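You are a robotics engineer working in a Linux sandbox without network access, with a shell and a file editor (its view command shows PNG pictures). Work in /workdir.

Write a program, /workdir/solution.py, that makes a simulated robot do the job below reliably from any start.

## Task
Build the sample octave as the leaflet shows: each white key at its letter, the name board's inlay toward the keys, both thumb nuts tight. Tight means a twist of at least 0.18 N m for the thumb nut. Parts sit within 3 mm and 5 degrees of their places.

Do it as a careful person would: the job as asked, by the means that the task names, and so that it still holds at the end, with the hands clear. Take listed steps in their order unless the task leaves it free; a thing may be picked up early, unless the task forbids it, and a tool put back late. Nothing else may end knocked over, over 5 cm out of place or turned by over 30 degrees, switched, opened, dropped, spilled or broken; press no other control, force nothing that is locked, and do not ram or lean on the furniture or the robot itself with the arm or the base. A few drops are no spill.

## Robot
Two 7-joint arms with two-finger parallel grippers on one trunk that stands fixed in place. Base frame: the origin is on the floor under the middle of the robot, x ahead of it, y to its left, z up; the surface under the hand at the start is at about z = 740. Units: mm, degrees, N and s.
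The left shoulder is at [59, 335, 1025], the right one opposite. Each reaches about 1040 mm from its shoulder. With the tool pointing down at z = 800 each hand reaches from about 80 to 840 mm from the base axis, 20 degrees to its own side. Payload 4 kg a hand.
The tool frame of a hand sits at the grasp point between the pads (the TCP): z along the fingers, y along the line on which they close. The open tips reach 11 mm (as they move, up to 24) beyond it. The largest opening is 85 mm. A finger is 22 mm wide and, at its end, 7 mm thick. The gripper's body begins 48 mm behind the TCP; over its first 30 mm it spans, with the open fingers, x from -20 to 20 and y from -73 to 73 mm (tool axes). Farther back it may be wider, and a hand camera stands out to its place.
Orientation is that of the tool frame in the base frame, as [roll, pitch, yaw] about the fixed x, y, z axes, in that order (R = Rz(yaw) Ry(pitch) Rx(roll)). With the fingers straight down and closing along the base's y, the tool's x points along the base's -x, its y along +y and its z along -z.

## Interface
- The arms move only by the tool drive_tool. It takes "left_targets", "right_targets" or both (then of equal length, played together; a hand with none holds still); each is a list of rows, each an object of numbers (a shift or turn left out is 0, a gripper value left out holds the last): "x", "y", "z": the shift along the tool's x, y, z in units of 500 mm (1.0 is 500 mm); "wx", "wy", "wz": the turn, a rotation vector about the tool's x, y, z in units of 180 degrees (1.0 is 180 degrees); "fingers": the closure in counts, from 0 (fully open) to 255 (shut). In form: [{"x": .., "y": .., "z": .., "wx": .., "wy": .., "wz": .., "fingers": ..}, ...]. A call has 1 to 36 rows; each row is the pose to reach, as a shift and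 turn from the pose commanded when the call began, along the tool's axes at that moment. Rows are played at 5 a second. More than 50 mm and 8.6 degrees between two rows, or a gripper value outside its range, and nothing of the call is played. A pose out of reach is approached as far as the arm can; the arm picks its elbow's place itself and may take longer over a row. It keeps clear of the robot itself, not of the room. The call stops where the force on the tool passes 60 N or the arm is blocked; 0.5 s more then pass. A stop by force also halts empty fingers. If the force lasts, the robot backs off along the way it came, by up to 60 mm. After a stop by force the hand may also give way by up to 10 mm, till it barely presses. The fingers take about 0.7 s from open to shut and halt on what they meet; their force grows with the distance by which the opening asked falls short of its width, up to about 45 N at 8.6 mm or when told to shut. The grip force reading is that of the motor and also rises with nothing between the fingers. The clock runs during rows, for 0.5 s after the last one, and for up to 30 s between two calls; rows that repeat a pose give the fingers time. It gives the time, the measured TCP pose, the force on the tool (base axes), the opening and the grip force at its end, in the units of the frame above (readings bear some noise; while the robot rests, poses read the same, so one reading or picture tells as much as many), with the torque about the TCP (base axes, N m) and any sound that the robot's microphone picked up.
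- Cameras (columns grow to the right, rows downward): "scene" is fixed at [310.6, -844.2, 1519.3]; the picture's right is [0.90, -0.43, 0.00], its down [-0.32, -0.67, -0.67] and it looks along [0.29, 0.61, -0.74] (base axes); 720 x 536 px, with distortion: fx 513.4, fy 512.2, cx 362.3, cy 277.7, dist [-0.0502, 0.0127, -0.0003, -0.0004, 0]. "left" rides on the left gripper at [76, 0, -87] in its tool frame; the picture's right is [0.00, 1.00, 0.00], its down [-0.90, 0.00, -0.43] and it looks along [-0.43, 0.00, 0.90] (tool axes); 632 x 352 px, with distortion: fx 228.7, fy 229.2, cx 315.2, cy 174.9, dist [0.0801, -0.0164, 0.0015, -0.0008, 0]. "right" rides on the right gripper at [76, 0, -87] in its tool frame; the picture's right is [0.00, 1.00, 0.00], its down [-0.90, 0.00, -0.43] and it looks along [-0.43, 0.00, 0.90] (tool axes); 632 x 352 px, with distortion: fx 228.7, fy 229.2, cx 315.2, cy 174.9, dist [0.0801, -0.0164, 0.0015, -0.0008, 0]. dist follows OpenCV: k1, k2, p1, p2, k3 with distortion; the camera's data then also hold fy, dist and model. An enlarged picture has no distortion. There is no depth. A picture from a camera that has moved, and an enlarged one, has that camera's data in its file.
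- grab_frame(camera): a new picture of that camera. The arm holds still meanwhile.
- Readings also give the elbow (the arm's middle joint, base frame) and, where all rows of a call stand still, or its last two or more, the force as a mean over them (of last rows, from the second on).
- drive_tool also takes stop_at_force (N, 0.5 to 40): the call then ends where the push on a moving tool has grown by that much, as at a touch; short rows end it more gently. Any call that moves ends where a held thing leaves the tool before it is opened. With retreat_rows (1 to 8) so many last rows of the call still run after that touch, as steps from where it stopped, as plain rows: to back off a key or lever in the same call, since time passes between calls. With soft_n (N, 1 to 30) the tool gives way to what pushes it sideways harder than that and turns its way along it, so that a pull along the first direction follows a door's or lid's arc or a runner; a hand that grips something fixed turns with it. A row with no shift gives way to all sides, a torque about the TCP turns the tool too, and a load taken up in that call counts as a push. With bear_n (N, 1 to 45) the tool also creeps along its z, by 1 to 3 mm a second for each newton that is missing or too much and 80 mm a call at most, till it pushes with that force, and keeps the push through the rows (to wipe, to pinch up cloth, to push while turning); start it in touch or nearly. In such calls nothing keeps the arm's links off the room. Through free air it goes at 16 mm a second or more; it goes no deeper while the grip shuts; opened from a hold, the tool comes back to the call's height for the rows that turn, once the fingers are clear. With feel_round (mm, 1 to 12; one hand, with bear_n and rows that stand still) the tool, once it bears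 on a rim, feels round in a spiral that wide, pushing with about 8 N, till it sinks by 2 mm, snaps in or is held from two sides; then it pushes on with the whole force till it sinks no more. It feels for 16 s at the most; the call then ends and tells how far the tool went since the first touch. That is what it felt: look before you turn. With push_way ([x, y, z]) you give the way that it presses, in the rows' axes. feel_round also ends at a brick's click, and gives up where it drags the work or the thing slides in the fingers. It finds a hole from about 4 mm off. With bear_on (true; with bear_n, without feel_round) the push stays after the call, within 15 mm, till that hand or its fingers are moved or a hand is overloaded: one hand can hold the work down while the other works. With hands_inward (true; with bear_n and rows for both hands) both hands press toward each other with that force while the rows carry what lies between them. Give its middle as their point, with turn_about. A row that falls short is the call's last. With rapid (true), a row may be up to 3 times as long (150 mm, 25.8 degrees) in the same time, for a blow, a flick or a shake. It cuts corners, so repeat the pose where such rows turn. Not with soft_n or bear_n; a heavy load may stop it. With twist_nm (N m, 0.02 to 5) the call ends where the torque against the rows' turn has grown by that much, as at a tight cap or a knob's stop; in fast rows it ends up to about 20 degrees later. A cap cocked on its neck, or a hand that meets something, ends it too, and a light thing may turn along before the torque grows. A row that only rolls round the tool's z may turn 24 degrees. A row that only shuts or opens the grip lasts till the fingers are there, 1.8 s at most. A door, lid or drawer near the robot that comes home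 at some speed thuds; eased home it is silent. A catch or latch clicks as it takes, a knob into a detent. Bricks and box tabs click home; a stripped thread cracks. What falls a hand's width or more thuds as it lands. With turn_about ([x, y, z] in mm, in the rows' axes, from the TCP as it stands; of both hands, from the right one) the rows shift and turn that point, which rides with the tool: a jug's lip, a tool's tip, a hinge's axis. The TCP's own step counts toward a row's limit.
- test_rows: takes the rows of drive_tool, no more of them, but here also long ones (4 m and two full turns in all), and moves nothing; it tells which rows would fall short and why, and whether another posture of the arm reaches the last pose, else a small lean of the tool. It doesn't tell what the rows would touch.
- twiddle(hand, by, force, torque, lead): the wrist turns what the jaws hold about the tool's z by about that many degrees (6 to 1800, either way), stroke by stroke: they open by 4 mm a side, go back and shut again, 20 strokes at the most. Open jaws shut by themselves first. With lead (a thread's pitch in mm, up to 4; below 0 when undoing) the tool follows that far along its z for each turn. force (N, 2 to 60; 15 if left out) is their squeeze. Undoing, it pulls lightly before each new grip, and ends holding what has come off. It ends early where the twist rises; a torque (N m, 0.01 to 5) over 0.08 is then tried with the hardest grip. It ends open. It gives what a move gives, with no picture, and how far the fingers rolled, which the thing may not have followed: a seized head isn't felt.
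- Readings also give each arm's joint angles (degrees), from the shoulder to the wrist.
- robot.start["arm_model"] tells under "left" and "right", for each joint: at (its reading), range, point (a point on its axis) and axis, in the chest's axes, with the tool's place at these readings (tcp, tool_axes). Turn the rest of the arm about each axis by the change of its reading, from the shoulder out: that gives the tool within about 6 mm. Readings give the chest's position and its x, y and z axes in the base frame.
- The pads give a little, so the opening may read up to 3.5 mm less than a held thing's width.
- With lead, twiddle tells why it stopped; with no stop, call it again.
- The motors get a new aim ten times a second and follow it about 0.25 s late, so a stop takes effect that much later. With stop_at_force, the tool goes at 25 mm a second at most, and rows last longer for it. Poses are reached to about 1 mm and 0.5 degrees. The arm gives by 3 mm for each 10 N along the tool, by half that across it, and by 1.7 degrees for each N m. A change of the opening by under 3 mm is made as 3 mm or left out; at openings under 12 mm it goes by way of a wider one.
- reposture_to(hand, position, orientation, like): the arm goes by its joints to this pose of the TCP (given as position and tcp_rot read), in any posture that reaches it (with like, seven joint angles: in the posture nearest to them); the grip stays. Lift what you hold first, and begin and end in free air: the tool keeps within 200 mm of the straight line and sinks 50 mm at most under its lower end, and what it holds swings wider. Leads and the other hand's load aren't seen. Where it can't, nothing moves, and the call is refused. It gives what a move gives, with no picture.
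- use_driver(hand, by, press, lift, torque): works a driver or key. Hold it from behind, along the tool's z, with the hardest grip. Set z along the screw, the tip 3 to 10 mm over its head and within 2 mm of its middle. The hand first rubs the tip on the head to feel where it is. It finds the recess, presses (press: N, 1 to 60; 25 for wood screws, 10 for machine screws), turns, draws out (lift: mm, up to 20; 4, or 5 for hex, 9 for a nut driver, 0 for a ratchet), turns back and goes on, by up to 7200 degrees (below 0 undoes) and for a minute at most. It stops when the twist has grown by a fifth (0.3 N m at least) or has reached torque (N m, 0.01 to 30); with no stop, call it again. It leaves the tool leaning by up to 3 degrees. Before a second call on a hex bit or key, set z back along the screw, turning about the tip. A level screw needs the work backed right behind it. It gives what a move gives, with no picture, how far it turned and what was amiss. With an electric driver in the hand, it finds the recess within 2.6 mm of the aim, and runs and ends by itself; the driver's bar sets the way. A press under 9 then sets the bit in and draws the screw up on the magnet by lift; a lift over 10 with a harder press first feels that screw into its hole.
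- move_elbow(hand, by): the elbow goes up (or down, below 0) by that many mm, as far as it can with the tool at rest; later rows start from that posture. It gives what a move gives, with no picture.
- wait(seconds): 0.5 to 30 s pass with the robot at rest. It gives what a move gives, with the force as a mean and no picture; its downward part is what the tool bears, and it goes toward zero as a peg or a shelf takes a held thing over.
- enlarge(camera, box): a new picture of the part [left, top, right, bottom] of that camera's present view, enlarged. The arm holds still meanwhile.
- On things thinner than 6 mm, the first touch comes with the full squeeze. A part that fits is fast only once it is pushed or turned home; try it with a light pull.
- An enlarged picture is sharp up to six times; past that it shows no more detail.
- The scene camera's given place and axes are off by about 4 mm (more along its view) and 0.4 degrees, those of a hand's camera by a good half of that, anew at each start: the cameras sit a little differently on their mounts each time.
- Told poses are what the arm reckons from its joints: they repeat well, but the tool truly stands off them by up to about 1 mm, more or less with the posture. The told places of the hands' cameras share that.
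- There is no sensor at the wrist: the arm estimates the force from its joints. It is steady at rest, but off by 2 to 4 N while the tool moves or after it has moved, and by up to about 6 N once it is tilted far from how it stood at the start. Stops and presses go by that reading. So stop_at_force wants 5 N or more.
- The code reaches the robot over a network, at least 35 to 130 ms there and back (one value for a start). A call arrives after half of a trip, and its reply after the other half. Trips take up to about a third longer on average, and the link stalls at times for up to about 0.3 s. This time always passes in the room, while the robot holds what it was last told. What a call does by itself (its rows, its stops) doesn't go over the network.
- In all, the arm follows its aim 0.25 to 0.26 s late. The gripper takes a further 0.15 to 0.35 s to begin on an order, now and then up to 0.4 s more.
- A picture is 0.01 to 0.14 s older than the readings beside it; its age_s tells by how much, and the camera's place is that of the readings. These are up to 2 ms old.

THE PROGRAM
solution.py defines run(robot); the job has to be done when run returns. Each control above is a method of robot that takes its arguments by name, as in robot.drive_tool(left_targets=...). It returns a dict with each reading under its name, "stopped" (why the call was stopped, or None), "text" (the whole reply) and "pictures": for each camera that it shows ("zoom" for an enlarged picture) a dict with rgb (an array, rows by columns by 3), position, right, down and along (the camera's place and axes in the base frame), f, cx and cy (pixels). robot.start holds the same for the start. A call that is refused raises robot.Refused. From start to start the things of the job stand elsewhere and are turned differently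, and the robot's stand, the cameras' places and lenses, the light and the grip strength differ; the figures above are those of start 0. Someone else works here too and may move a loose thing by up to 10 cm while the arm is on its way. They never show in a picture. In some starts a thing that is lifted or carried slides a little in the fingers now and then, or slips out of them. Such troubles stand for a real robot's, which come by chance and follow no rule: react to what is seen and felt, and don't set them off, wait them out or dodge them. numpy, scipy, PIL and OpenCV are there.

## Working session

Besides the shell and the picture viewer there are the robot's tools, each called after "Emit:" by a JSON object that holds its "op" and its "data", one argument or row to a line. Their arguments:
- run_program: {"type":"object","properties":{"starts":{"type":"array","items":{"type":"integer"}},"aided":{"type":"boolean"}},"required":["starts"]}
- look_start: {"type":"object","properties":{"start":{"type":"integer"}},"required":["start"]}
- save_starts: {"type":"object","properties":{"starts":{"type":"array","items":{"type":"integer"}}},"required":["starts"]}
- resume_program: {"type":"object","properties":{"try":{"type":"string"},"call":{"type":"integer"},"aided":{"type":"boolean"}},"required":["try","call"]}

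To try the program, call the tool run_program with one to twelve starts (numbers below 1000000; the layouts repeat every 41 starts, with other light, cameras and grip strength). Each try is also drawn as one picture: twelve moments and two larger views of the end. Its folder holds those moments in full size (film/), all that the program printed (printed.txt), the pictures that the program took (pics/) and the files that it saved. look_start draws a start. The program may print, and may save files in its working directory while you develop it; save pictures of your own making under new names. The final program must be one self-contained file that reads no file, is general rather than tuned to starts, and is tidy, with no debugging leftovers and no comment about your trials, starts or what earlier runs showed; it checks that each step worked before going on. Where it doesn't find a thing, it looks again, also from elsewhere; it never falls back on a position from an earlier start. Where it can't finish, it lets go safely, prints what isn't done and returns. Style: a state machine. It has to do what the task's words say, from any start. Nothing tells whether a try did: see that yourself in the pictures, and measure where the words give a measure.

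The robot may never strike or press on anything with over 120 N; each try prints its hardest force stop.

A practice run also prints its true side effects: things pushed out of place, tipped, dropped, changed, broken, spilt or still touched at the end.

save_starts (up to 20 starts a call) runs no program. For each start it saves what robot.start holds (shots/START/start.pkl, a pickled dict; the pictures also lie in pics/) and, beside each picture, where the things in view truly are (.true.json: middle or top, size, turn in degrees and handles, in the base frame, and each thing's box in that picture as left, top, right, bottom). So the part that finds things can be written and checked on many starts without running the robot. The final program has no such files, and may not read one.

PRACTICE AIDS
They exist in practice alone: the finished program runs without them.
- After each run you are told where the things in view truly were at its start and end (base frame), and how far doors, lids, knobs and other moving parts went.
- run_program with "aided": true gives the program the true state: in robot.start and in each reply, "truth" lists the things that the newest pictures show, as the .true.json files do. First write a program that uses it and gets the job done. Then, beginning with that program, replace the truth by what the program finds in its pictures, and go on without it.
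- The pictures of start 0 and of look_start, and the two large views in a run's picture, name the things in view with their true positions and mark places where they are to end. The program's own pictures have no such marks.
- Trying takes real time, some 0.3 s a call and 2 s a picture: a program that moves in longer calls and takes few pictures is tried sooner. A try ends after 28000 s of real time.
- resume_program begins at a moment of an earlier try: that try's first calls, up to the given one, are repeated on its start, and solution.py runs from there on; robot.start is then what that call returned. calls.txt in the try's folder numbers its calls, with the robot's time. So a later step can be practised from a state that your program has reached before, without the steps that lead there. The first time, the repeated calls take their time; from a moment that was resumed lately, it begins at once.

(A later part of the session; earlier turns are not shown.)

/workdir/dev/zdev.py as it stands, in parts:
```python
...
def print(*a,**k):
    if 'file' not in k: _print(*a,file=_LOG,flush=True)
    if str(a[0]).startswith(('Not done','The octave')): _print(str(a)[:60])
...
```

Emit:
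{"op": "run_program", "data": {
  "starts": [30,31,32,33,34,35,36,37,38,39]
}}

```text
start 30: the program ran to its end; ended at 1202 s after 513 calls; force stops 0; side effects: none; picture: runs/038_start30/film.png
truly, at the start (base frame, mm): sample key frame middle [652.0, -112.0, 783.0], turned -91.0 degrees; natural key middle [608.0, 150.0, 755.0], turned -90.0 degrees; sharp key middle [627.0, 107.0, 759.0], turned -89.0 degrees; natural key middle [600.0, -287.0, 755.0], turned -86.0 degrees; sharp key middle [666.0, -332.0, 759.0], turned -90.0 degrees; natural key middle [783.0, -501.0, 755.0], turned 90.0 degrees; natural key middle [645.0, -432.0, 755.0], turned -91.0 degrees; sharp key middle [666.0, 192.0, 759.0], turned -90.0 degrees; natural key middle [574.0, 44.0, 755.0], turned -90.0 degrees; sharp key middle [666.0, -467.0, 759.0], turned -90.0 degrees; natural key middle [628.0, 233.0, 755.0], turned -93.0 degrees; sharp key middle [666.0, 282.0, 759.0], turned -90.0 degrees; natural key middle [577.0, -374.0, 755.0], turned -93.0 degrees; bass key block middle [565.0, 344.0, 784.0], turned -98.0 degrees; treble key block middle [487.0, -544.0, 784.0], turned -86.0 degrees; key slip middle [593.0, 409.0, 757.0], turned -4.0 degrees
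truly, at the end (base frame, mm): sample key frame middle [497.0, -113.0, 783.0], turned -91.0 degrees; natural key middle [497.0, -43.0, 791.0], turned -91.0 degrees; sharp key middle [520.0, -122.0, 795.0], turned -91.0 degrees; natural key middle [496.0, -66.0, 791.0], turned -91.0 degrees; sharp key middle [522.0, -52.0, 795.0], turned -91.0 degrees; natural key middle [496.0, -89.0, 791.0], turned -91.0 degrees; natural key middle [495.0, -113.0, 791.0], turned -91.0 degrees; sharp key middle [520.0, -149.0, 795.0], turned -91.0 degrees; natural key middle [495.0, -137.0, 791.0], turned -91.0 degrees; sharp key middle [522.0, -81.0, 795.0], turned -91.0 degrees; natural key middle [494.0, -160.0, 791.0], turned -91.0 degrees; sharp key middle [520.0, -176.0, 795.0], turned -91.0 degrees; natural key middle [494.0, -184.0, 791.0], turned -91.0 degrees; bass key block middle [419.0, -9.0, 800.0], turned -91.0 degrees; treble key block middle [415.0, -215.0, 800.0], turned -91.0 degrees; key slip middle [320.0, -110.0, 773.0], turned -91.0 degrees
The left thumb nut is tight at 0.3 N m, after 5.2 turns.
grip: the fingers did not close on the right thumb nut
The right thumb nut is tight at 0.3 N m, after 5.2 turns.
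The octave is built.

start 31: the program ran to its end; ended at 2601 s after 1428 calls; force stops 0; side effects: none; picture: runs/038_start31/film.png
truly, at the start (base frame, mm): sample key frame middle [653.0, -165.0, 783.0], turned -91.0 degrees; natural key middle [637.0, 102.0, 755.0], turned -93.0 degrees; sharp key middle [666.0, 52.0, 759.0], turned -90.0 degrees; natural key middle [642.0, -334.0, 755.0], turned -90.0 degrees; sharp key middle [666.0, -382.0, 759.0], turned -90.0 degrees; natural key middle [639.0, -561.0, 755.0], turned -91.0 degrees; natural key middle [643.0, -475.0, 755.0], turned -88.0 degrees; sharp key middle [666.0, 142.0, 759.0], turned -90.0 degrees; natural key middle [639.0, 9.0, 755.0], turned -93.0 degrees; sharp key middle [666.0, -517.0, 759.0], turned -90.0 degrees; natural key middle [670.0, 186.0, 755.0], turned -94.0 degrees; sharp key middle [648.0, 234.0, 759.0], turned -90.0 degrees; natural key middle [647.0, -418.0, 755.0], turned -91.0 degrees; bass key block middle [529.0, 284.0, 784.0], turned -90.0 degrees; treble key block middle [717.0, -728.0, 784.0], turned -90.0 degrees; key slip middle [480.0, 366.0, 757.0], turned 12.0 degrees
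truly, at the end (base frame, mm): sample key frame middle [426.0, -165.0, 783.0], turned -91.0 degrees; natural key middle [425.0, -94.0, 791.0], turned -91.0 degrees; sharp key middle [449.0, -201.0, 795.0], turned -91.0 degrees; natural key middle [424.0, -117.0, 791.0], turned -91.0 degrees; sharp key middle [450.0, -132.0, 795.0], turned -91.0 degrees; natural key middle [424.0, -141.0, 791.0], turned -91.0 degrees; natural key middle [424.0, -165.0, 791.0], turned -91.0 degrees; sharp key middle [449.0, -174.0, 795.0], turned -91.0 degrees; natural key middle [424.0, -188.0, 791.0], turned -91.0 degrees; sharp key middle [449.0, -227.0, 795.0], turned -91.0 degrees; natural key middle [423.0, -212.0, 791.0], turned -91.0 degrees; sharp key middle [451.0, -104.0, 795.0], turned -91.0 degrees; natural key middle [423.0, -235.0, 791.0], turned -91.0 degrees; bass key block middle [347.0, -61.0, 800.0], turned -91.0 degrees; treble key block middle [345.0, -267.0, 800.0], turned -91.0 degrees; key slip middle [249.0, -163.0, 773.0], turned -91.0 degrees
carry: stopped in row 12 (left hand): the held thing left the tool; the commanded pose is now the measured one
grip: the hand met something on its way to the sharp 1
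lift: stopped in row 4 (right hand): the held thing left the tool; the commanded pose is now the measured one
The left thumb nut is tight at 0.3 N m, after 5.3 turns.
lift: stopped in row 5 (right hand): the held thing left the tool; the commanded pose is now the measured one
The right thumb nut is tight at 0.3 N m, after 5.2 turns.
lift: stopped in row 4 (right hand): the held thing left the tool; the commanded pose is now the measured one
The octave is built.

start 32: the program ran to its end; ended at 1319 s after 572 calls; force stops 0; side effects: none; picture: runs/038_start32/film.png
truly, at the start (base frame, mm): sample key frame middle [669.0, 42.0, 783.0], turned -88.0 degrees; natural key middle [705.0, 293.0, 755.0], turned -88.0 degrees; sharp key middle [716.0, 252.0, 759.0], turned -90.0 degrees; natural key middle [691.0, -140.0, 755.0], turned -87.0 degrees; sharp key middle [716.0, -182.0, 759.0], turned -90.0 degrees; natural key middle [691.0, -378.0, 755.0], turned -93.0 degrees; natural key middle [738.0, -278.0, 755.0], turned -90.0 degrees; sharp key middle [710.0, 338.0, 759.0], turned -87.0 degrees; natural key middle [671.0, 206.0, 755.0], turned -91.0 degrees; sharp key middle [741.0, -322.0, 759.0], turned 94.0 degrees; natural key middle [689.0, 386.0, 755.0], turned -89.0 degrees; sharp key middle [681.0, 429.0, 759.0], turned -87.0 degrees; natural key middle [684.0, -229.0, 755.0], turned -93.0 degrees; bass key block middle [577.0, 491.0, 784.0], turned -82.0 degrees; treble key block middle [578.0, -440.0, 784.0], turned -85.0 degrees; key slip middle [646.0, 558.0, 757.0], turned 6.0 degrees
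truly, at the end (base frame, mm): sample key frame middle [429.0, 42.0, 783.0], turned -88.0 degrees; natural key middle [424.0, 112.0, 791.0], turned -87.0 degrees; sharp key middle [454.0, 7.0, 795.0], turned -88.0 degrees; natural key middle [425.0, 89.0, 791.0], turned -88.0 degrees; sharp key middle [452.0, 34.0, 795.0], turned -88.0 degrees; natural key middle [425.0, 65.0, 791.0], turned -88.0 degrees; natural key middle [426.0, 41.0, 791.0], turned -88.0 degrees; sharp key middle [455.0, -20.0, 795.0], turned -88.0 degrees; natural key middle [428.0, 18.0, 791.0], turned -88.0 degrees; sharp key middle [450.0, 104.0, 795.0], turned -87.0 degrees; natural key middle [429.0, -6.0, 791.0], turned -88.0 degrees; sharp key middle [451.0, 75.0, 795.0], turned -88.0 degrees; natural key middle [429.0, -29.0, 791.0], turned -88.0 degrees; bass key block middle [344.0, 141.0, 800.0], turned -87.0 degrees; treble key block middle [353.0, -64.0, 800.0], turned -88.0 degrees; key slip middle [252.0, 34.0, 773.0], turned -87.0 degrees
The left thumb nut is tight at 0.3 N m, after 5.2 turns.
lift: stopped in row 5 (right hand): the held thing left the tool; the commanded pose is now the measured one
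The right thumb nut is tight at 0.3 N m, after 5.3 turns.
The octave is built.

start 33: the program ran to its end; ended at 1272 s after 534 calls; force stops 0; side effects: none; picture: runs/038_start33/film.png
truly, at the start (base frame, mm): sample key frame middle [624.0, -182.0, 783.0], turned -90.0 degrees; natural key middle [634.0, 92.0, 755.0], turned -89.0 degrees; sharp key middle [533.0, 46.0, 759.0], turned -89.0 degrees; natural key middle [646.0, -343.0, 755.0], turned -89.0 degrees; sharp key middle [666.0, -382.0, 759.0], turned -90.0 degrees; natural key middle [638.0, -557.0, 755.0], turned -91.0 degrees; natural key middle [653.0, -463.0, 755.0], turned 91.0 degrees; sharp key middle [668.0, 142.0, 759.0], turned -89.0 degrees; natural key middle [589.0, -12.0, 755.0], turned -86.0 degrees; sharp key middle [617.0, -517.0, 759.0], turned 88.0 degrees; natural key middle [607.0, 180.0, 755.0], turned -90.0 degrees; sharp key middle [632.0, 224.0, 759.0], turned -88.0 degrees; natural key middle [640.0, -422.0, 755.0], turned -90.0 degrees; bass key block middle [543.0, 283.0, 784.0], turned -86.0 degrees; treble key block middle [498.0, -615.0, 784.0], turned -95.0 degrees; key slip middle [642.0, 356.0, 757.0], turned 175.0 degrees
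truly, at the end (base frame, mm): sample key frame middle [398.0, -181.0, 783.0], turned -91.0 degrees; natural key middle [397.0, -110.0, 791.0], turned -91.0 degrees; sharp key middle [421.0, -243.0, 795.0], turned -90.0 degrees; natural key middle [397.0, -134.0, 791.0], turned -91.0 degrees; sharp key middle [422.0, -120.0, 795.0], turned -90.0 degrees; natural key middle [397.0, -157.0, 791.0], turned -91.0 degrees; natural key middle [396.0, -181.0, 791.0], turned -91.0 degrees; sharp key middle [421.0, -216.0, 795.0], turned -91.0 degrees; natural key middle [396.0, -205.0, 791.0], turned -91.0 degrees; sharp key middle [422.0, -189.0, 795.0], turned -90.0 degrees; natural key middle [396.0, -228.0, 791.0], turned -91.0 degrees; sharp key middle [422.0, -148.0, 795.0], turned -91.0 degrees; natural key middle [396.0, -252.0, 791.0], turned -91.0 degrees; bass key block middle [319.0, -77.0, 800.0], turned -90.0 degrees; treble key block middle [317.0, -283.0, 800.0], turned -91.0 degrees; key slip middle [221.0, -179.0, 773.0], turned 89.0 degrees
lower: the sharp 3 doesn't go home
The left thumb nut is tight at 0.3 N m, after 5.3 turns.
The right thumb nut is tight at 0.3 N m, after 5.2 turns.
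The octave is built.

start 34: the program ran to its end; ended at 1163 s after 461 calls; force stops 0; side effects: none; picture: runs/038_start34/film.png
truly, at the start (base frame, mm): sample key frame middle [649.0, -25.0, 783.0], turned -89.0 degrees; natural key middle [696.0, 242.0, 755.0], turned -89.0 degrees; sharp key middle [671.0, 198.0, 759.0], turned -93.0 degrees; natural key middle [629.0, -190.0, 755.0], turned -87.0 degrees; sharp key middle [666.0, -232.0, 759.0], turned -90.0 degrees; natural key middle [674.0, -415.0, 755.0], turned -88.0 degrees; natural key middle [640.0, -327.0, 755.0], turned -90.0 degrees; sharp key middle [686.0, 283.0, 759.0], turned -92.0 degrees; natural key middle [585.0, 140.0, 755.0], turned -93.0 degrees; sharp key middle [661.0, -367.0, 759.0], turned -90.0 degrees; natural key middle [704.0, 335.0, 755.0], turned -93.0 degrees; sharp key middle [666.0, 382.0, 759.0], turned -90.0 degrees; natural key middle [715.0, -274.0, 755.0], turned 88.0 degrees; bass key block middle [538.0, 433.0, 784.0], turned -89.0 degrees; treble key block middle [553.0, -471.0, 784.0], turned -91.0 degrees; key slip middle [501.0, 509.0, 757.0], turned 4.0 degrees
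truly, at the end (base frame, mm): sample key frame middle [493.0, -27.0, 783.0], turned -90.0 degrees; natural key middle [491.0, 43.0, 791.0], turned -90.0 degrees; sharp key middle [517.0, 6.0, 795.0], turned -90.0 degrees; natural key middle [490.0, 20.0, 791.0], turned -90.0 degrees; sharp key middle [516.0, -62.0, 795.0], turned -90.0 degrees; natural key middle [491.0, -3.0, 791.0], turned -90.0 degrees; natural key middle [490.0, -27.0, 791.0], turned -90.0 degrees; sharp key middle [516.0, 34.0, 795.0], turned -90.0 degrees; natural key middle [491.0, -51.0, 791.0], turned -90.0 degrees; sharp key middle [517.0, -89.0, 795.0], turned -90.0 degrees; natural key middle [491.0, -74.0, 791.0], turned -90.0 degrees; sharp key middle [517.0, -35.0, 795.0], turned -90.0 degrees; natural key middle [492.0, -98.0, 791.0], turned -90.0 degrees; bass key block middle [412.0, 75.0, 800.0], turned -90.0 degrees; treble key block middle [413.0, -130.0, 800.0], turned -90.0 degrees; key slip middle [316.0, -28.0, 773.0], turned -90.0 degrees
The left thumb nut is tight at 0.3 N m, after 5.2 turns.
The right thumb nut is tight at 0.3 N m, after 5.2 turns.
The octave is built.

start 35: the program ran to its end; ended at 1468 s after 701 calls; force stops 0; side effects: none; picture: runs/038_start35/film.png
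truly, at the start (base frame, mm): sample key frame middle [639.0, -64.0, 783.0], turned -89.0 degrees; natural key middle [624.0, 190.0, 755.0], turned -90.0 degrees; sharp key middle [592.0, 142.0, 759.0], turned -89.0 degrees; natural key middle [662.0, -238.0, 755.0], turned -94.0 degrees; sharp key middle [664.0, -288.0, 759.0], turned -88.0 degrees; natural key middle [638.0, -460.0, 755.0], turned -89.0 degrees; natural key middle [652.0, -374.0, 755.0], turned -91.0 degrees; sharp key middle [552.0, 239.0, 759.0], turned -87.0 degrees; natural key middle [612.0, 99.0, 755.0], turned -92.0 degrees; sharp key middle [693.0, -420.0, 759.0], turned -89.0 degrees; natural key middle [662.0, 286.0, 755.0], turned -91.0 degrees; sharp key middle [639.0, 337.0, 759.0], turned -88.0 degrees; natural key middle [658.0, -333.0, 755.0], turned -90.0 degrees; bass key block middle [454.0, 387.0, 784.0], turned 93.0 degrees; treble key block middle [460.0, -524.0, 784.0], turned -92.0 degrees; key slip middle [526.0, 448.0, 757.0], turned -6.0 degrees
truly, at the end (base frame, mm): sample key frame middle [522.0, -66.0, 783.0], turned -89.0 degrees; natural key middle [519.0, 4.0, 791.0], turned -89.0 degrees; sharp key middle [546.0, -75.0, 795.0], turned -89.0 degrees; natural key middle [519.0, -19.0, 791.0], turned -89.0 degrees; sharp key middle [544.0, -5.0, 795.0], turned -89.0 degrees; natural key middle [520.0, -43.0, 791.0], turned -89.0 degrees; natural key middle [520.0, -67.0, 791.0], turned -89.0 degrees; sharp key middle [547.0, -128.0, 795.0], turned -89.0 degrees; natural key middle [520.0, -90.0, 791.0], turned -89.0 degrees; sharp key middle [545.0, -33.0, 795.0], turned -89.0 degrees; natural key middle [521.0, -114.0, 791.0], turned -89.0 degrees;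 sharp key middle [546.0, -101.0, 795.0], turned -89.0 degrees; natural key middle [521.0, -137.0, 791.0], turned -89.0 degrees; bass key block middle [440.0, 35.0, 800.0], turned -89.0 degrees; treble key block middle [444.0, -170.0, 800.0], turned -89.0 degrees; key slip middle [345.0, -69.0, 773.0], turned -89.0 degrees
approach: the key F is not where it was
lift: stopped in row 5 (left hand): the held thing left the tool; the commanded pose is now the measured one
lift: stopped in row 4 (left hand): the held thing left the tool; the commanded pose is now the measured one
The left thumb nut is tight at 0.3 N m, after 5.3 turns.
The right thumb nut is tight at 0.3 N m, after 5.2 turns.
carry: stopped in row 9 (left hand): the held thing left the tool; the commanded pose is now the measured one
The octave is built.

start 36: the program ran to its end; ended at 1136 s after 463 calls; force stops 0; side effects: none; picture: runs/038_start36/film.png
truly, at the start (base frame, mm): sample key frame middle [694.0, -54.0, 783.0], turned -89.0 degrees; natural key middle [728.0, 200.0, 755.0], turned -93.0 degrees; sharp key middle [716.0, 152.0, 759.0], turned -90.0 degrees; natural key middle [706.0, -228.0, 755.0], turned -93.0 degrees; sharp key middle [702.0, -281.0, 759.0], turned -91.0 degrees; natural key middle [724.0, -460.0, 755.0], turned -89.0 degrees; natural key middle [662.0, -369.0, 755.0], turned -89.0 degrees; sharp key middle [716.0, 242.0, 759.0], turned -90.0 degrees; natural key middle [711.0, 109.0, 755.0], turned -91.0 degrees; sharp key middle [726.0, -409.0, 759.0], turned -90.0 degrees; natural key middle [674.0, 288.0, 755.0], turned -94.0 degrees; sharp key middle [682.0, 334.0, 759.0], turned -91.0 degrees; natural key middle [690.0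, -322.0, 755.0], turned -90.0 degrees; bass key block middle [539.0, 395.0, 784.0], turned -99.0 degrees; treble key block middle [567.0, -523.0, 784.0], turned -98.0 degrees; key slip middle [544.0, 484.0, 757.0], turned -177.0 degrees
truly, at the end (base frame, mm): sample key frame middle [507.0, -55.0, 783.0], turned -89.0 degrees; natural key middle [504.0, 15.0, 791.0], turned -89.0 degrees; sharp key middle [531.0, -91.0, 795.0], turned -89.0 degrees; natural key middle [505.0, -8.0, 791.0], turned -89.0 degrees; sharp key middle [531.0, -63.0, 795.0], turned -89.0 degrees; natural key middle [505.0, -32.0, 791.0], turned -89.0 degrees; natural key middle [505.0, -56.0, 791.0], turned -89.0 degrees; sharp key middle [529.0, 6.0, 795.0], turned -89.0 degrees; natural key middle [505.0, -79.0, 791.0], turned -89.0 degrees; sharp key middle [530.0, -22.0, 795.0], turned -89.0 degrees; natural key middle [506.0, -102.0, 791.0], turned -89.0 degrees; sharp key middle [532.0, -117.0, 795.0], turned -89.0 degrees; natural key middle [506.0, -126.0, 791.0], turned -89.0 degrees; bass key block middle [425.0, 46.0, 800.0], turned -89.0 degrees; treble key block middle [428.0, -160.0, 800.0], turned -89.0 degrees; key slip middle [330.0, -58.0, 773.0], turned 91.0 degrees
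The left thumb nut is tight at 0.3 N m, after 5.3 turns.
The right thumb nut is tight at 0.3 N m, after 5.2 turns.
The octave is built.

start 37: the program ran to its end; ended at 1202 s after 521 calls; force stops 0; side effects: none; picture: runs/038_start37/film.png
truly, at the start (base frame, mm): sample key frame middle [610.0, -52.0, 783.0], turned -89.0 degrees; natural key middle [733.0, 197.0, 755.0], turned 93.0 degrees; sharp key middle [666.0, 152.0, 759.0], turned -90.0 degrees; natural key middle [656.0, -221.0, 755.0], turned -92.0 degrees; sharp key middle [646.0, -280.0, 759.0], turned 87.0 degrees; natural key middle [646.0, -466.0, 755.0], turned -91.0 degrees; natural key middle [591.0, -367.0, 755.0], turned -90.0 degrees; sharp key middle [666.0, 242.0, 759.0], turned -90.0 degrees; natural key middle [645.0, 108.0, 755.0], turned -90.0 degrees; sharp key middle [606.0, -412.0, 759.0], turned -91.0 degrees; natural key middle [600.0, 283.0, 755.0], turned -90.0 degrees; sharp key middle [683.0, 329.0, 759.0], turned -93.0 degrees; natural key middle [640.0, -322.0, 755.0], turned -90.0 degrees; bass key block middle [533.0, 391.0, 784.0], turned -93.0 degrees; treble key block middle [531.0, -534.0, 784.0], turned -92.0 degrees; key slip middle [677.0, 462.0, 757.0], turned 1.0 degrees
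truly, at the end (base frame, mm): sample key frame middle [516.0, -51.0, 783.0], turned -88.0 degrees; natural key middle [512.0, 19.0, 791.0], turned -89.0 degrees; sharp key middle [540.0, -86.0, 795.0], turned -89.0 degrees; natural key middle [513.0, -4.0, 791.0], turned -88.0 degrees; sharp key middle [538.0, 11.0, 795.0], turned -88.0 degrees; natural key middle [514.0, -28.0, 791.0], turned -89.0 degrees; natural key middle [514.0, -51.0, 791.0], turned -89.0 degrees; sharp key middle [540.0, -59.0, 795.0], turned -88.0 degrees; natural key middle [514.0, -75.0, 791.0], turned -88.0 degrees; sharp key middle [539.0, -17.0, 795.0], turned -88.0 degrees; natural key middle [515.0, -98.0, 791.0], turned -88.0 degrees; sharp key middle [541.0, -113.0, 795.0], turned -88.0 degrees; natural key middle [516.0, -122.0, 791.0], turned -89.0 degrees; bass key block middle [433.0, 50.0, 800.0], turned -89.0 degrees; treble key block middle [439.0, -156.0, 800.0], turned -88.0 degrees; key slip middle [339.0, -56.0, 773.0], turned -88.0 degrees
lift: stopped in row 4 (right hand): the held thing left the tool; the commanded pose is now the measured one
The left thumb nut is tight at 0.3 N m, after 5.2 turns.
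The right thumb nut is tight at 0.3 N m, after 5.2 turns.
The octave is built.

start 38: the program ran to its end; ended at 1151 s after 459 calls; force stops 0; side effects: none; picture: runs/038_start38/film.png
truly, at the start (base frame, mm): sample key frame middle [704.0, -102.0, 783.0], turned -88.0 degrees; natural key middle [714.0, 149.0, 755.0], turned -86.0 degrees; sharp key middle [716.0, 102.0, 759.0], turned -90.0 degrees; natural key middle [722.0, -279.0, 755.0], turned -85.0 degrees; sharp key middle [716.0, -332.0, 759.0], turned -90.0 degrees; natural key middle [690.0, -507.0, 755.0], turned -90.0 degrees; natural key middle [611.0, -417.0, 755.0], turned -90.0 degrees; sharp key middle [751.0, 210.0, 759.0], turned -91.0 degrees; natural key middle [690.0, 63.0, 755.0], turned -90.0 degrees; sharp key middle [637.0, -459.0, 759.0], turned -93.0 degrees; natural key middle [685.0, 246.0, 755.0], turned -90.0 degrees; sharp key middle [631.0, 282.0, 759.0], turned -89.0 degrees; natural key middle [690.0, -372.0, 755.0], turned -90.0 degrees; bass key block middle [602.0, 331.0, 784.0], turned -90.0 degrees; treble key block middle [579.0, -564.0, 784.0], turned -98.0 degrees; key slip middle [530.0, 415.0, 757.0], turned -10.0 degrees
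truly, at the end (base frame, mm): sample key frame middle [505.0, -104.0, 783.0], turned -88.0 degrees; natural key middle [501.0, -34.0, 791.0], turned -88.0 degrees; sharp key middle [529.0, -112.0, 795.0], turned -88.0 degrees; natural key middle [502.0, -57.0, 791.0], turned -88.0 degrees; sharp key middle [528.0, -71.0, 795.0], turned -88.0 degrees; natural key middle [502.0, -81.0, 791.0], turned -88.0 degrees; natural key middle [503.0, -105.0, 791.0], turned -88.0 degrees; sharp key middle [530.0, -139.0, 795.0], turned -88.0 degrees; natural key middle [504.0, -128.0, 791.0], turned -88.0 degrees; sharp key middle [526.0, -42.0, 795.0], turned -88.0 degrees; natural key middle [505.0, -152.0, 791.0], turned -88.0 degrees; sharp key middle [531.0, -166.0, 795.0], turned -88.0 degrees; natural key middle [505.0, -175.0, 791.0], turned -88.0 degrees; bass key block middle [421.0, -4.0, 800.0], turned -88.0 degrees; treble key block middle [429.0, -210.0, 800.0], turned -88.0 degrees; key slip middle [328.0, -111.0, 773.0], turned -88.0 degrees
The left thumb nut is tight at 0.3 N m, after 5.3 turns.
The right thumb nut is tight at 0.3 N m, after 5.2 turns.
The octave is built.

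start 39: the program ran to its end; ended at 1783 s after 915 calls; force stops 0; side effects: none; picture: runs/038_start39/film.png
truly, at the start (base frame, mm): sample key frame middle [457.0, -168.0, 783.0], turned -90.0 degrees; natural key middle [637.0, 86.0, 755.0], turned -90.0 degrees; sharp key middle [615.0, 34.0, 759.0], turned -91.0 degrees; natural key middle [639.0, -323.0, 755.0], turned -89.0 degrees; sharp key middle [614.0, -370.0, 759.0], turned -88.0 degrees; natural key middle [640.0, -557.0, 755.0], turned -90.0 degrees; natural key middle [608.0, -467.0, 755.0], turned -89.0 degrees; sharp key middle [638.0, 140.0, 759.0], turned 97.0 degrees; natural key middle [594.0, -11.0, 755.0], turned -91.0 degrees; sharp key middle [709.0, -522.0, 759.0], turned -90.0 degrees; natural key middle [631.0, 193.0, 755.0], turned -89.0 degrees; sharp key middle [666.0, 232.0, 759.0], turned -90.0 degrees; natural key middle [640.0, -422.0, 755.0], turned -90.0 degrees; bass key block middle [518.0, 287.0, 784.0], turned -100.0 degrees; treble key block middle [510.0, -612.0, 784.0], turned -86.0 degrees; key slip middle [563.0, 361.0, 757.0], turned 2.0 degrees
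truly, at the end (base frame, mm): sample key frame middle [426.0, -164.0, 783.0], turned -90.0 degrees; natural key middle [423.0, -93.0, 791.0], turned -90.0 degrees; sharp key middle [449.0, -172.0, 795.0], turned -90.0 degrees; natural key middle [424.0, -117.0, 791.0], turned -90.0 degrees; sharp key middle [449.0, -102.0, 795.0], turned -90.0 degrees; natural key middle [424.0, -140.0, 791.0], turned -90.0 degrees; natural key middle [423.0, -164.0, 791.0], turned -90.0 degrees; sharp key middle [450.0, -226.0, 795.0], turned -90.0 degrees; natural key middle [424.0, -188.0, 791.0], turned -90.0 degrees; sharp key middle [450.0, -131.0, 795.0], turned -89.0 degrees; natural key middle [424.0, -211.0, 791.0], turned -90.0 degrees; sharp key middle [450.0, -199.0, 795.0], turned -90.0 degrees; natural key middle [425.0, -235.0, 791.0], turned -90.0 degrees; bass key block middle [345.0, -62.0, 800.0], turned -89.0 degrees; treble key block middle [347.0, -267.0, 800.0], turned -89.0 degrees; key slip middle [249.0, -165.0, 773.0], turned -90.0 degrees
lift: stopped in row 5 (right hand): the held thing left the tool; the commanded pose is now the measured one
lift: stopped in row 4 (left hand): the held thing left the tool; the commanded pose is now the measured one
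lift: stopped in row 5 (left hand): the held thing left the tool; the commanded pose is now the measured one
lift: stopped in row 4 (right hand): the held thing left the tool; the commanded pose is now the measured one
lift: stopped in row 4 (right hand): the held thing left the tool; the commanded pose is now the measured one
The left thumb nut is tight at 0.3 N m, after 5.3 turns.
lift: stopped in row 5 (right hand): the held thing left the tool; the commanded pose is now the measured one
The right thumb nut is tight at 0.3 N m, after 5.2 turns.
lower: the treble key block doesn't go home
The octave is built.
```

```bash
cd /workdir && cmp solution.py /tmp/solution_038.py && echo same && grep -n "log(\|_pk\|RESUME" solution.py; ls runs | tail -12; ls runs/038_start30 runs/038_start30/film
```

```text
same
545:        contrast = np.linalg.norm(np.log((after + 20) / (before + 20)), axis=2) / 1.8
663:    level = np.log(np.float32(image) + 25)
725:    red, green, blue = np.moveaxis(np.log(np.asarray(colours, np.float32) + 12), -1, 0)
941:        level = np.log(patch.mean(2) + 20)
943:        votes += np.log((steps[:, :20].mean() + 0.01) / (steps[:, -20:].mean() + 0.01))
954:            left, middle, right = np.log(view.colours(pixels[None])[0, :, 1] + 10) * (1 if brighter else -1)
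969:        redness = np.median(np.log((patch[..., 0] + 10) / (patch[..., 1] + 10)), 0)
036_start131
037_start131
038_start30
038_start31
038_start32
038_start33
038_start34
038_start35
038_start36
038_start37
038_start38
038_start39
runs/038_start30:
calls.txt
film
film.png
pics
printed.txt
solution.py

runs/038_start30/film:
00_0s.png
01_42s.png
02_94s.png
03_141s.png
04_178s.png
05_255s.png
06_318s.png
07_446s.png
08_556s.png
09_854s.png
10_1052s.png
11_1202s.png
```

View /workdir/runs/038_start30/film.png

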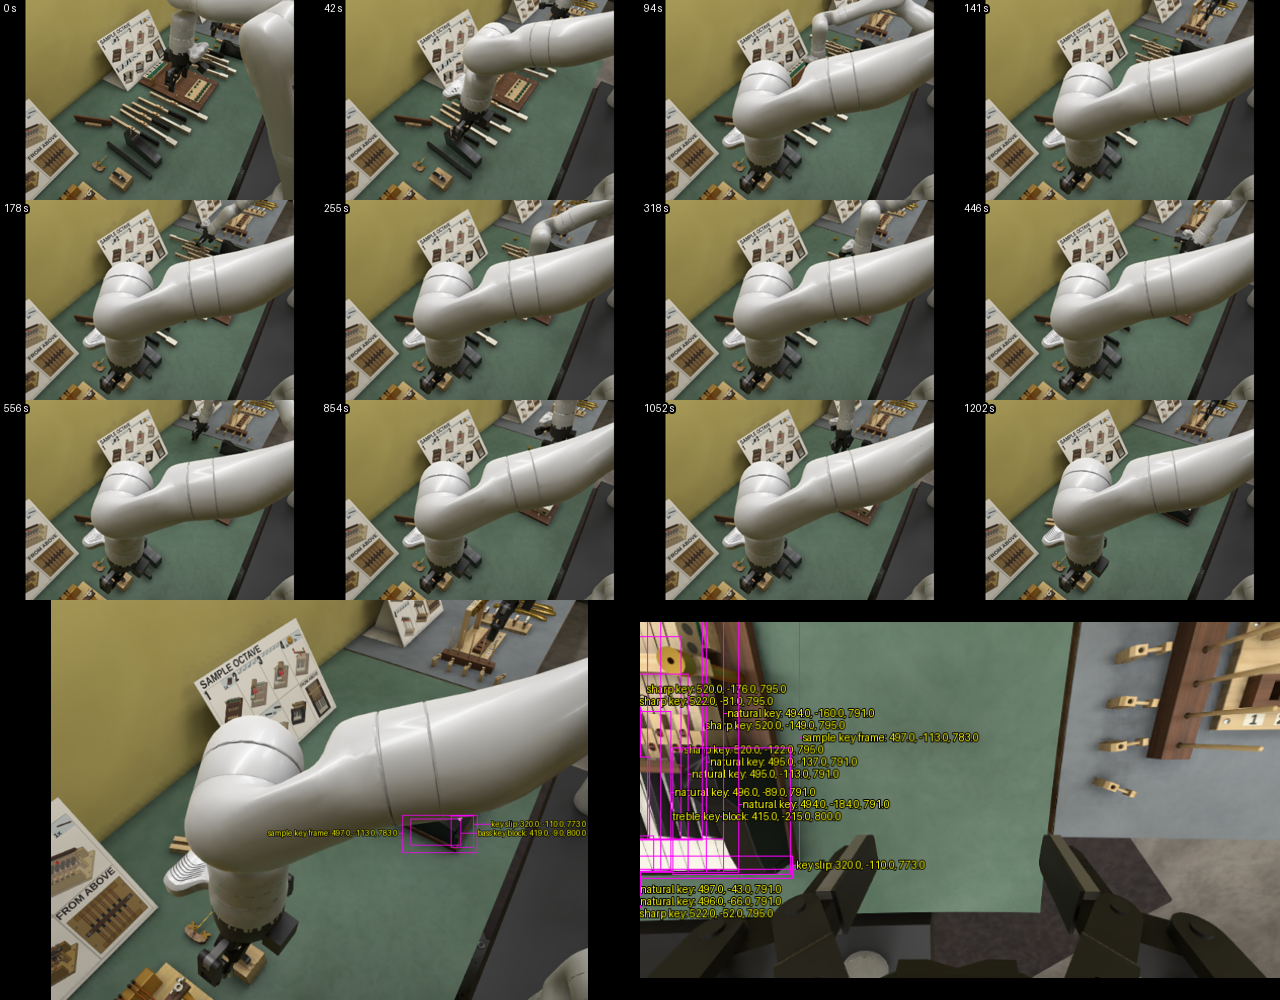

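```bash
cd /workdir && python3 -c "
from PIL import Image
for s in range(30,40):
    print(s, Image.open(f'runs/038_start{s}/film.png').size)
"; tail -30 runs/038_start30/printed.txt; ls runs/038_start30/pics | tail -5
```

```text
30 (1280, 1000)
31 (1280, 1000)
32 (1280, 1000)
33 (1280, 1000)
34 (1280, 1000)
35 (1280, 1000)
36 (1280, 1000)
37 (1280, 1000)
38 (1280, 1000)
39 (1280, 1000)
The left thumb nut is tight at 0.3 N m, after 5.2 turns.
grip: the fingers did not close on the right thumb nut
The right thumb nut is tight at 0.3 N m, after 5.2 turns.
The octave is built.
555_zoom.png
557_zoom.json
557_zoom.png
563_zoom.json
563_zoom.png
```

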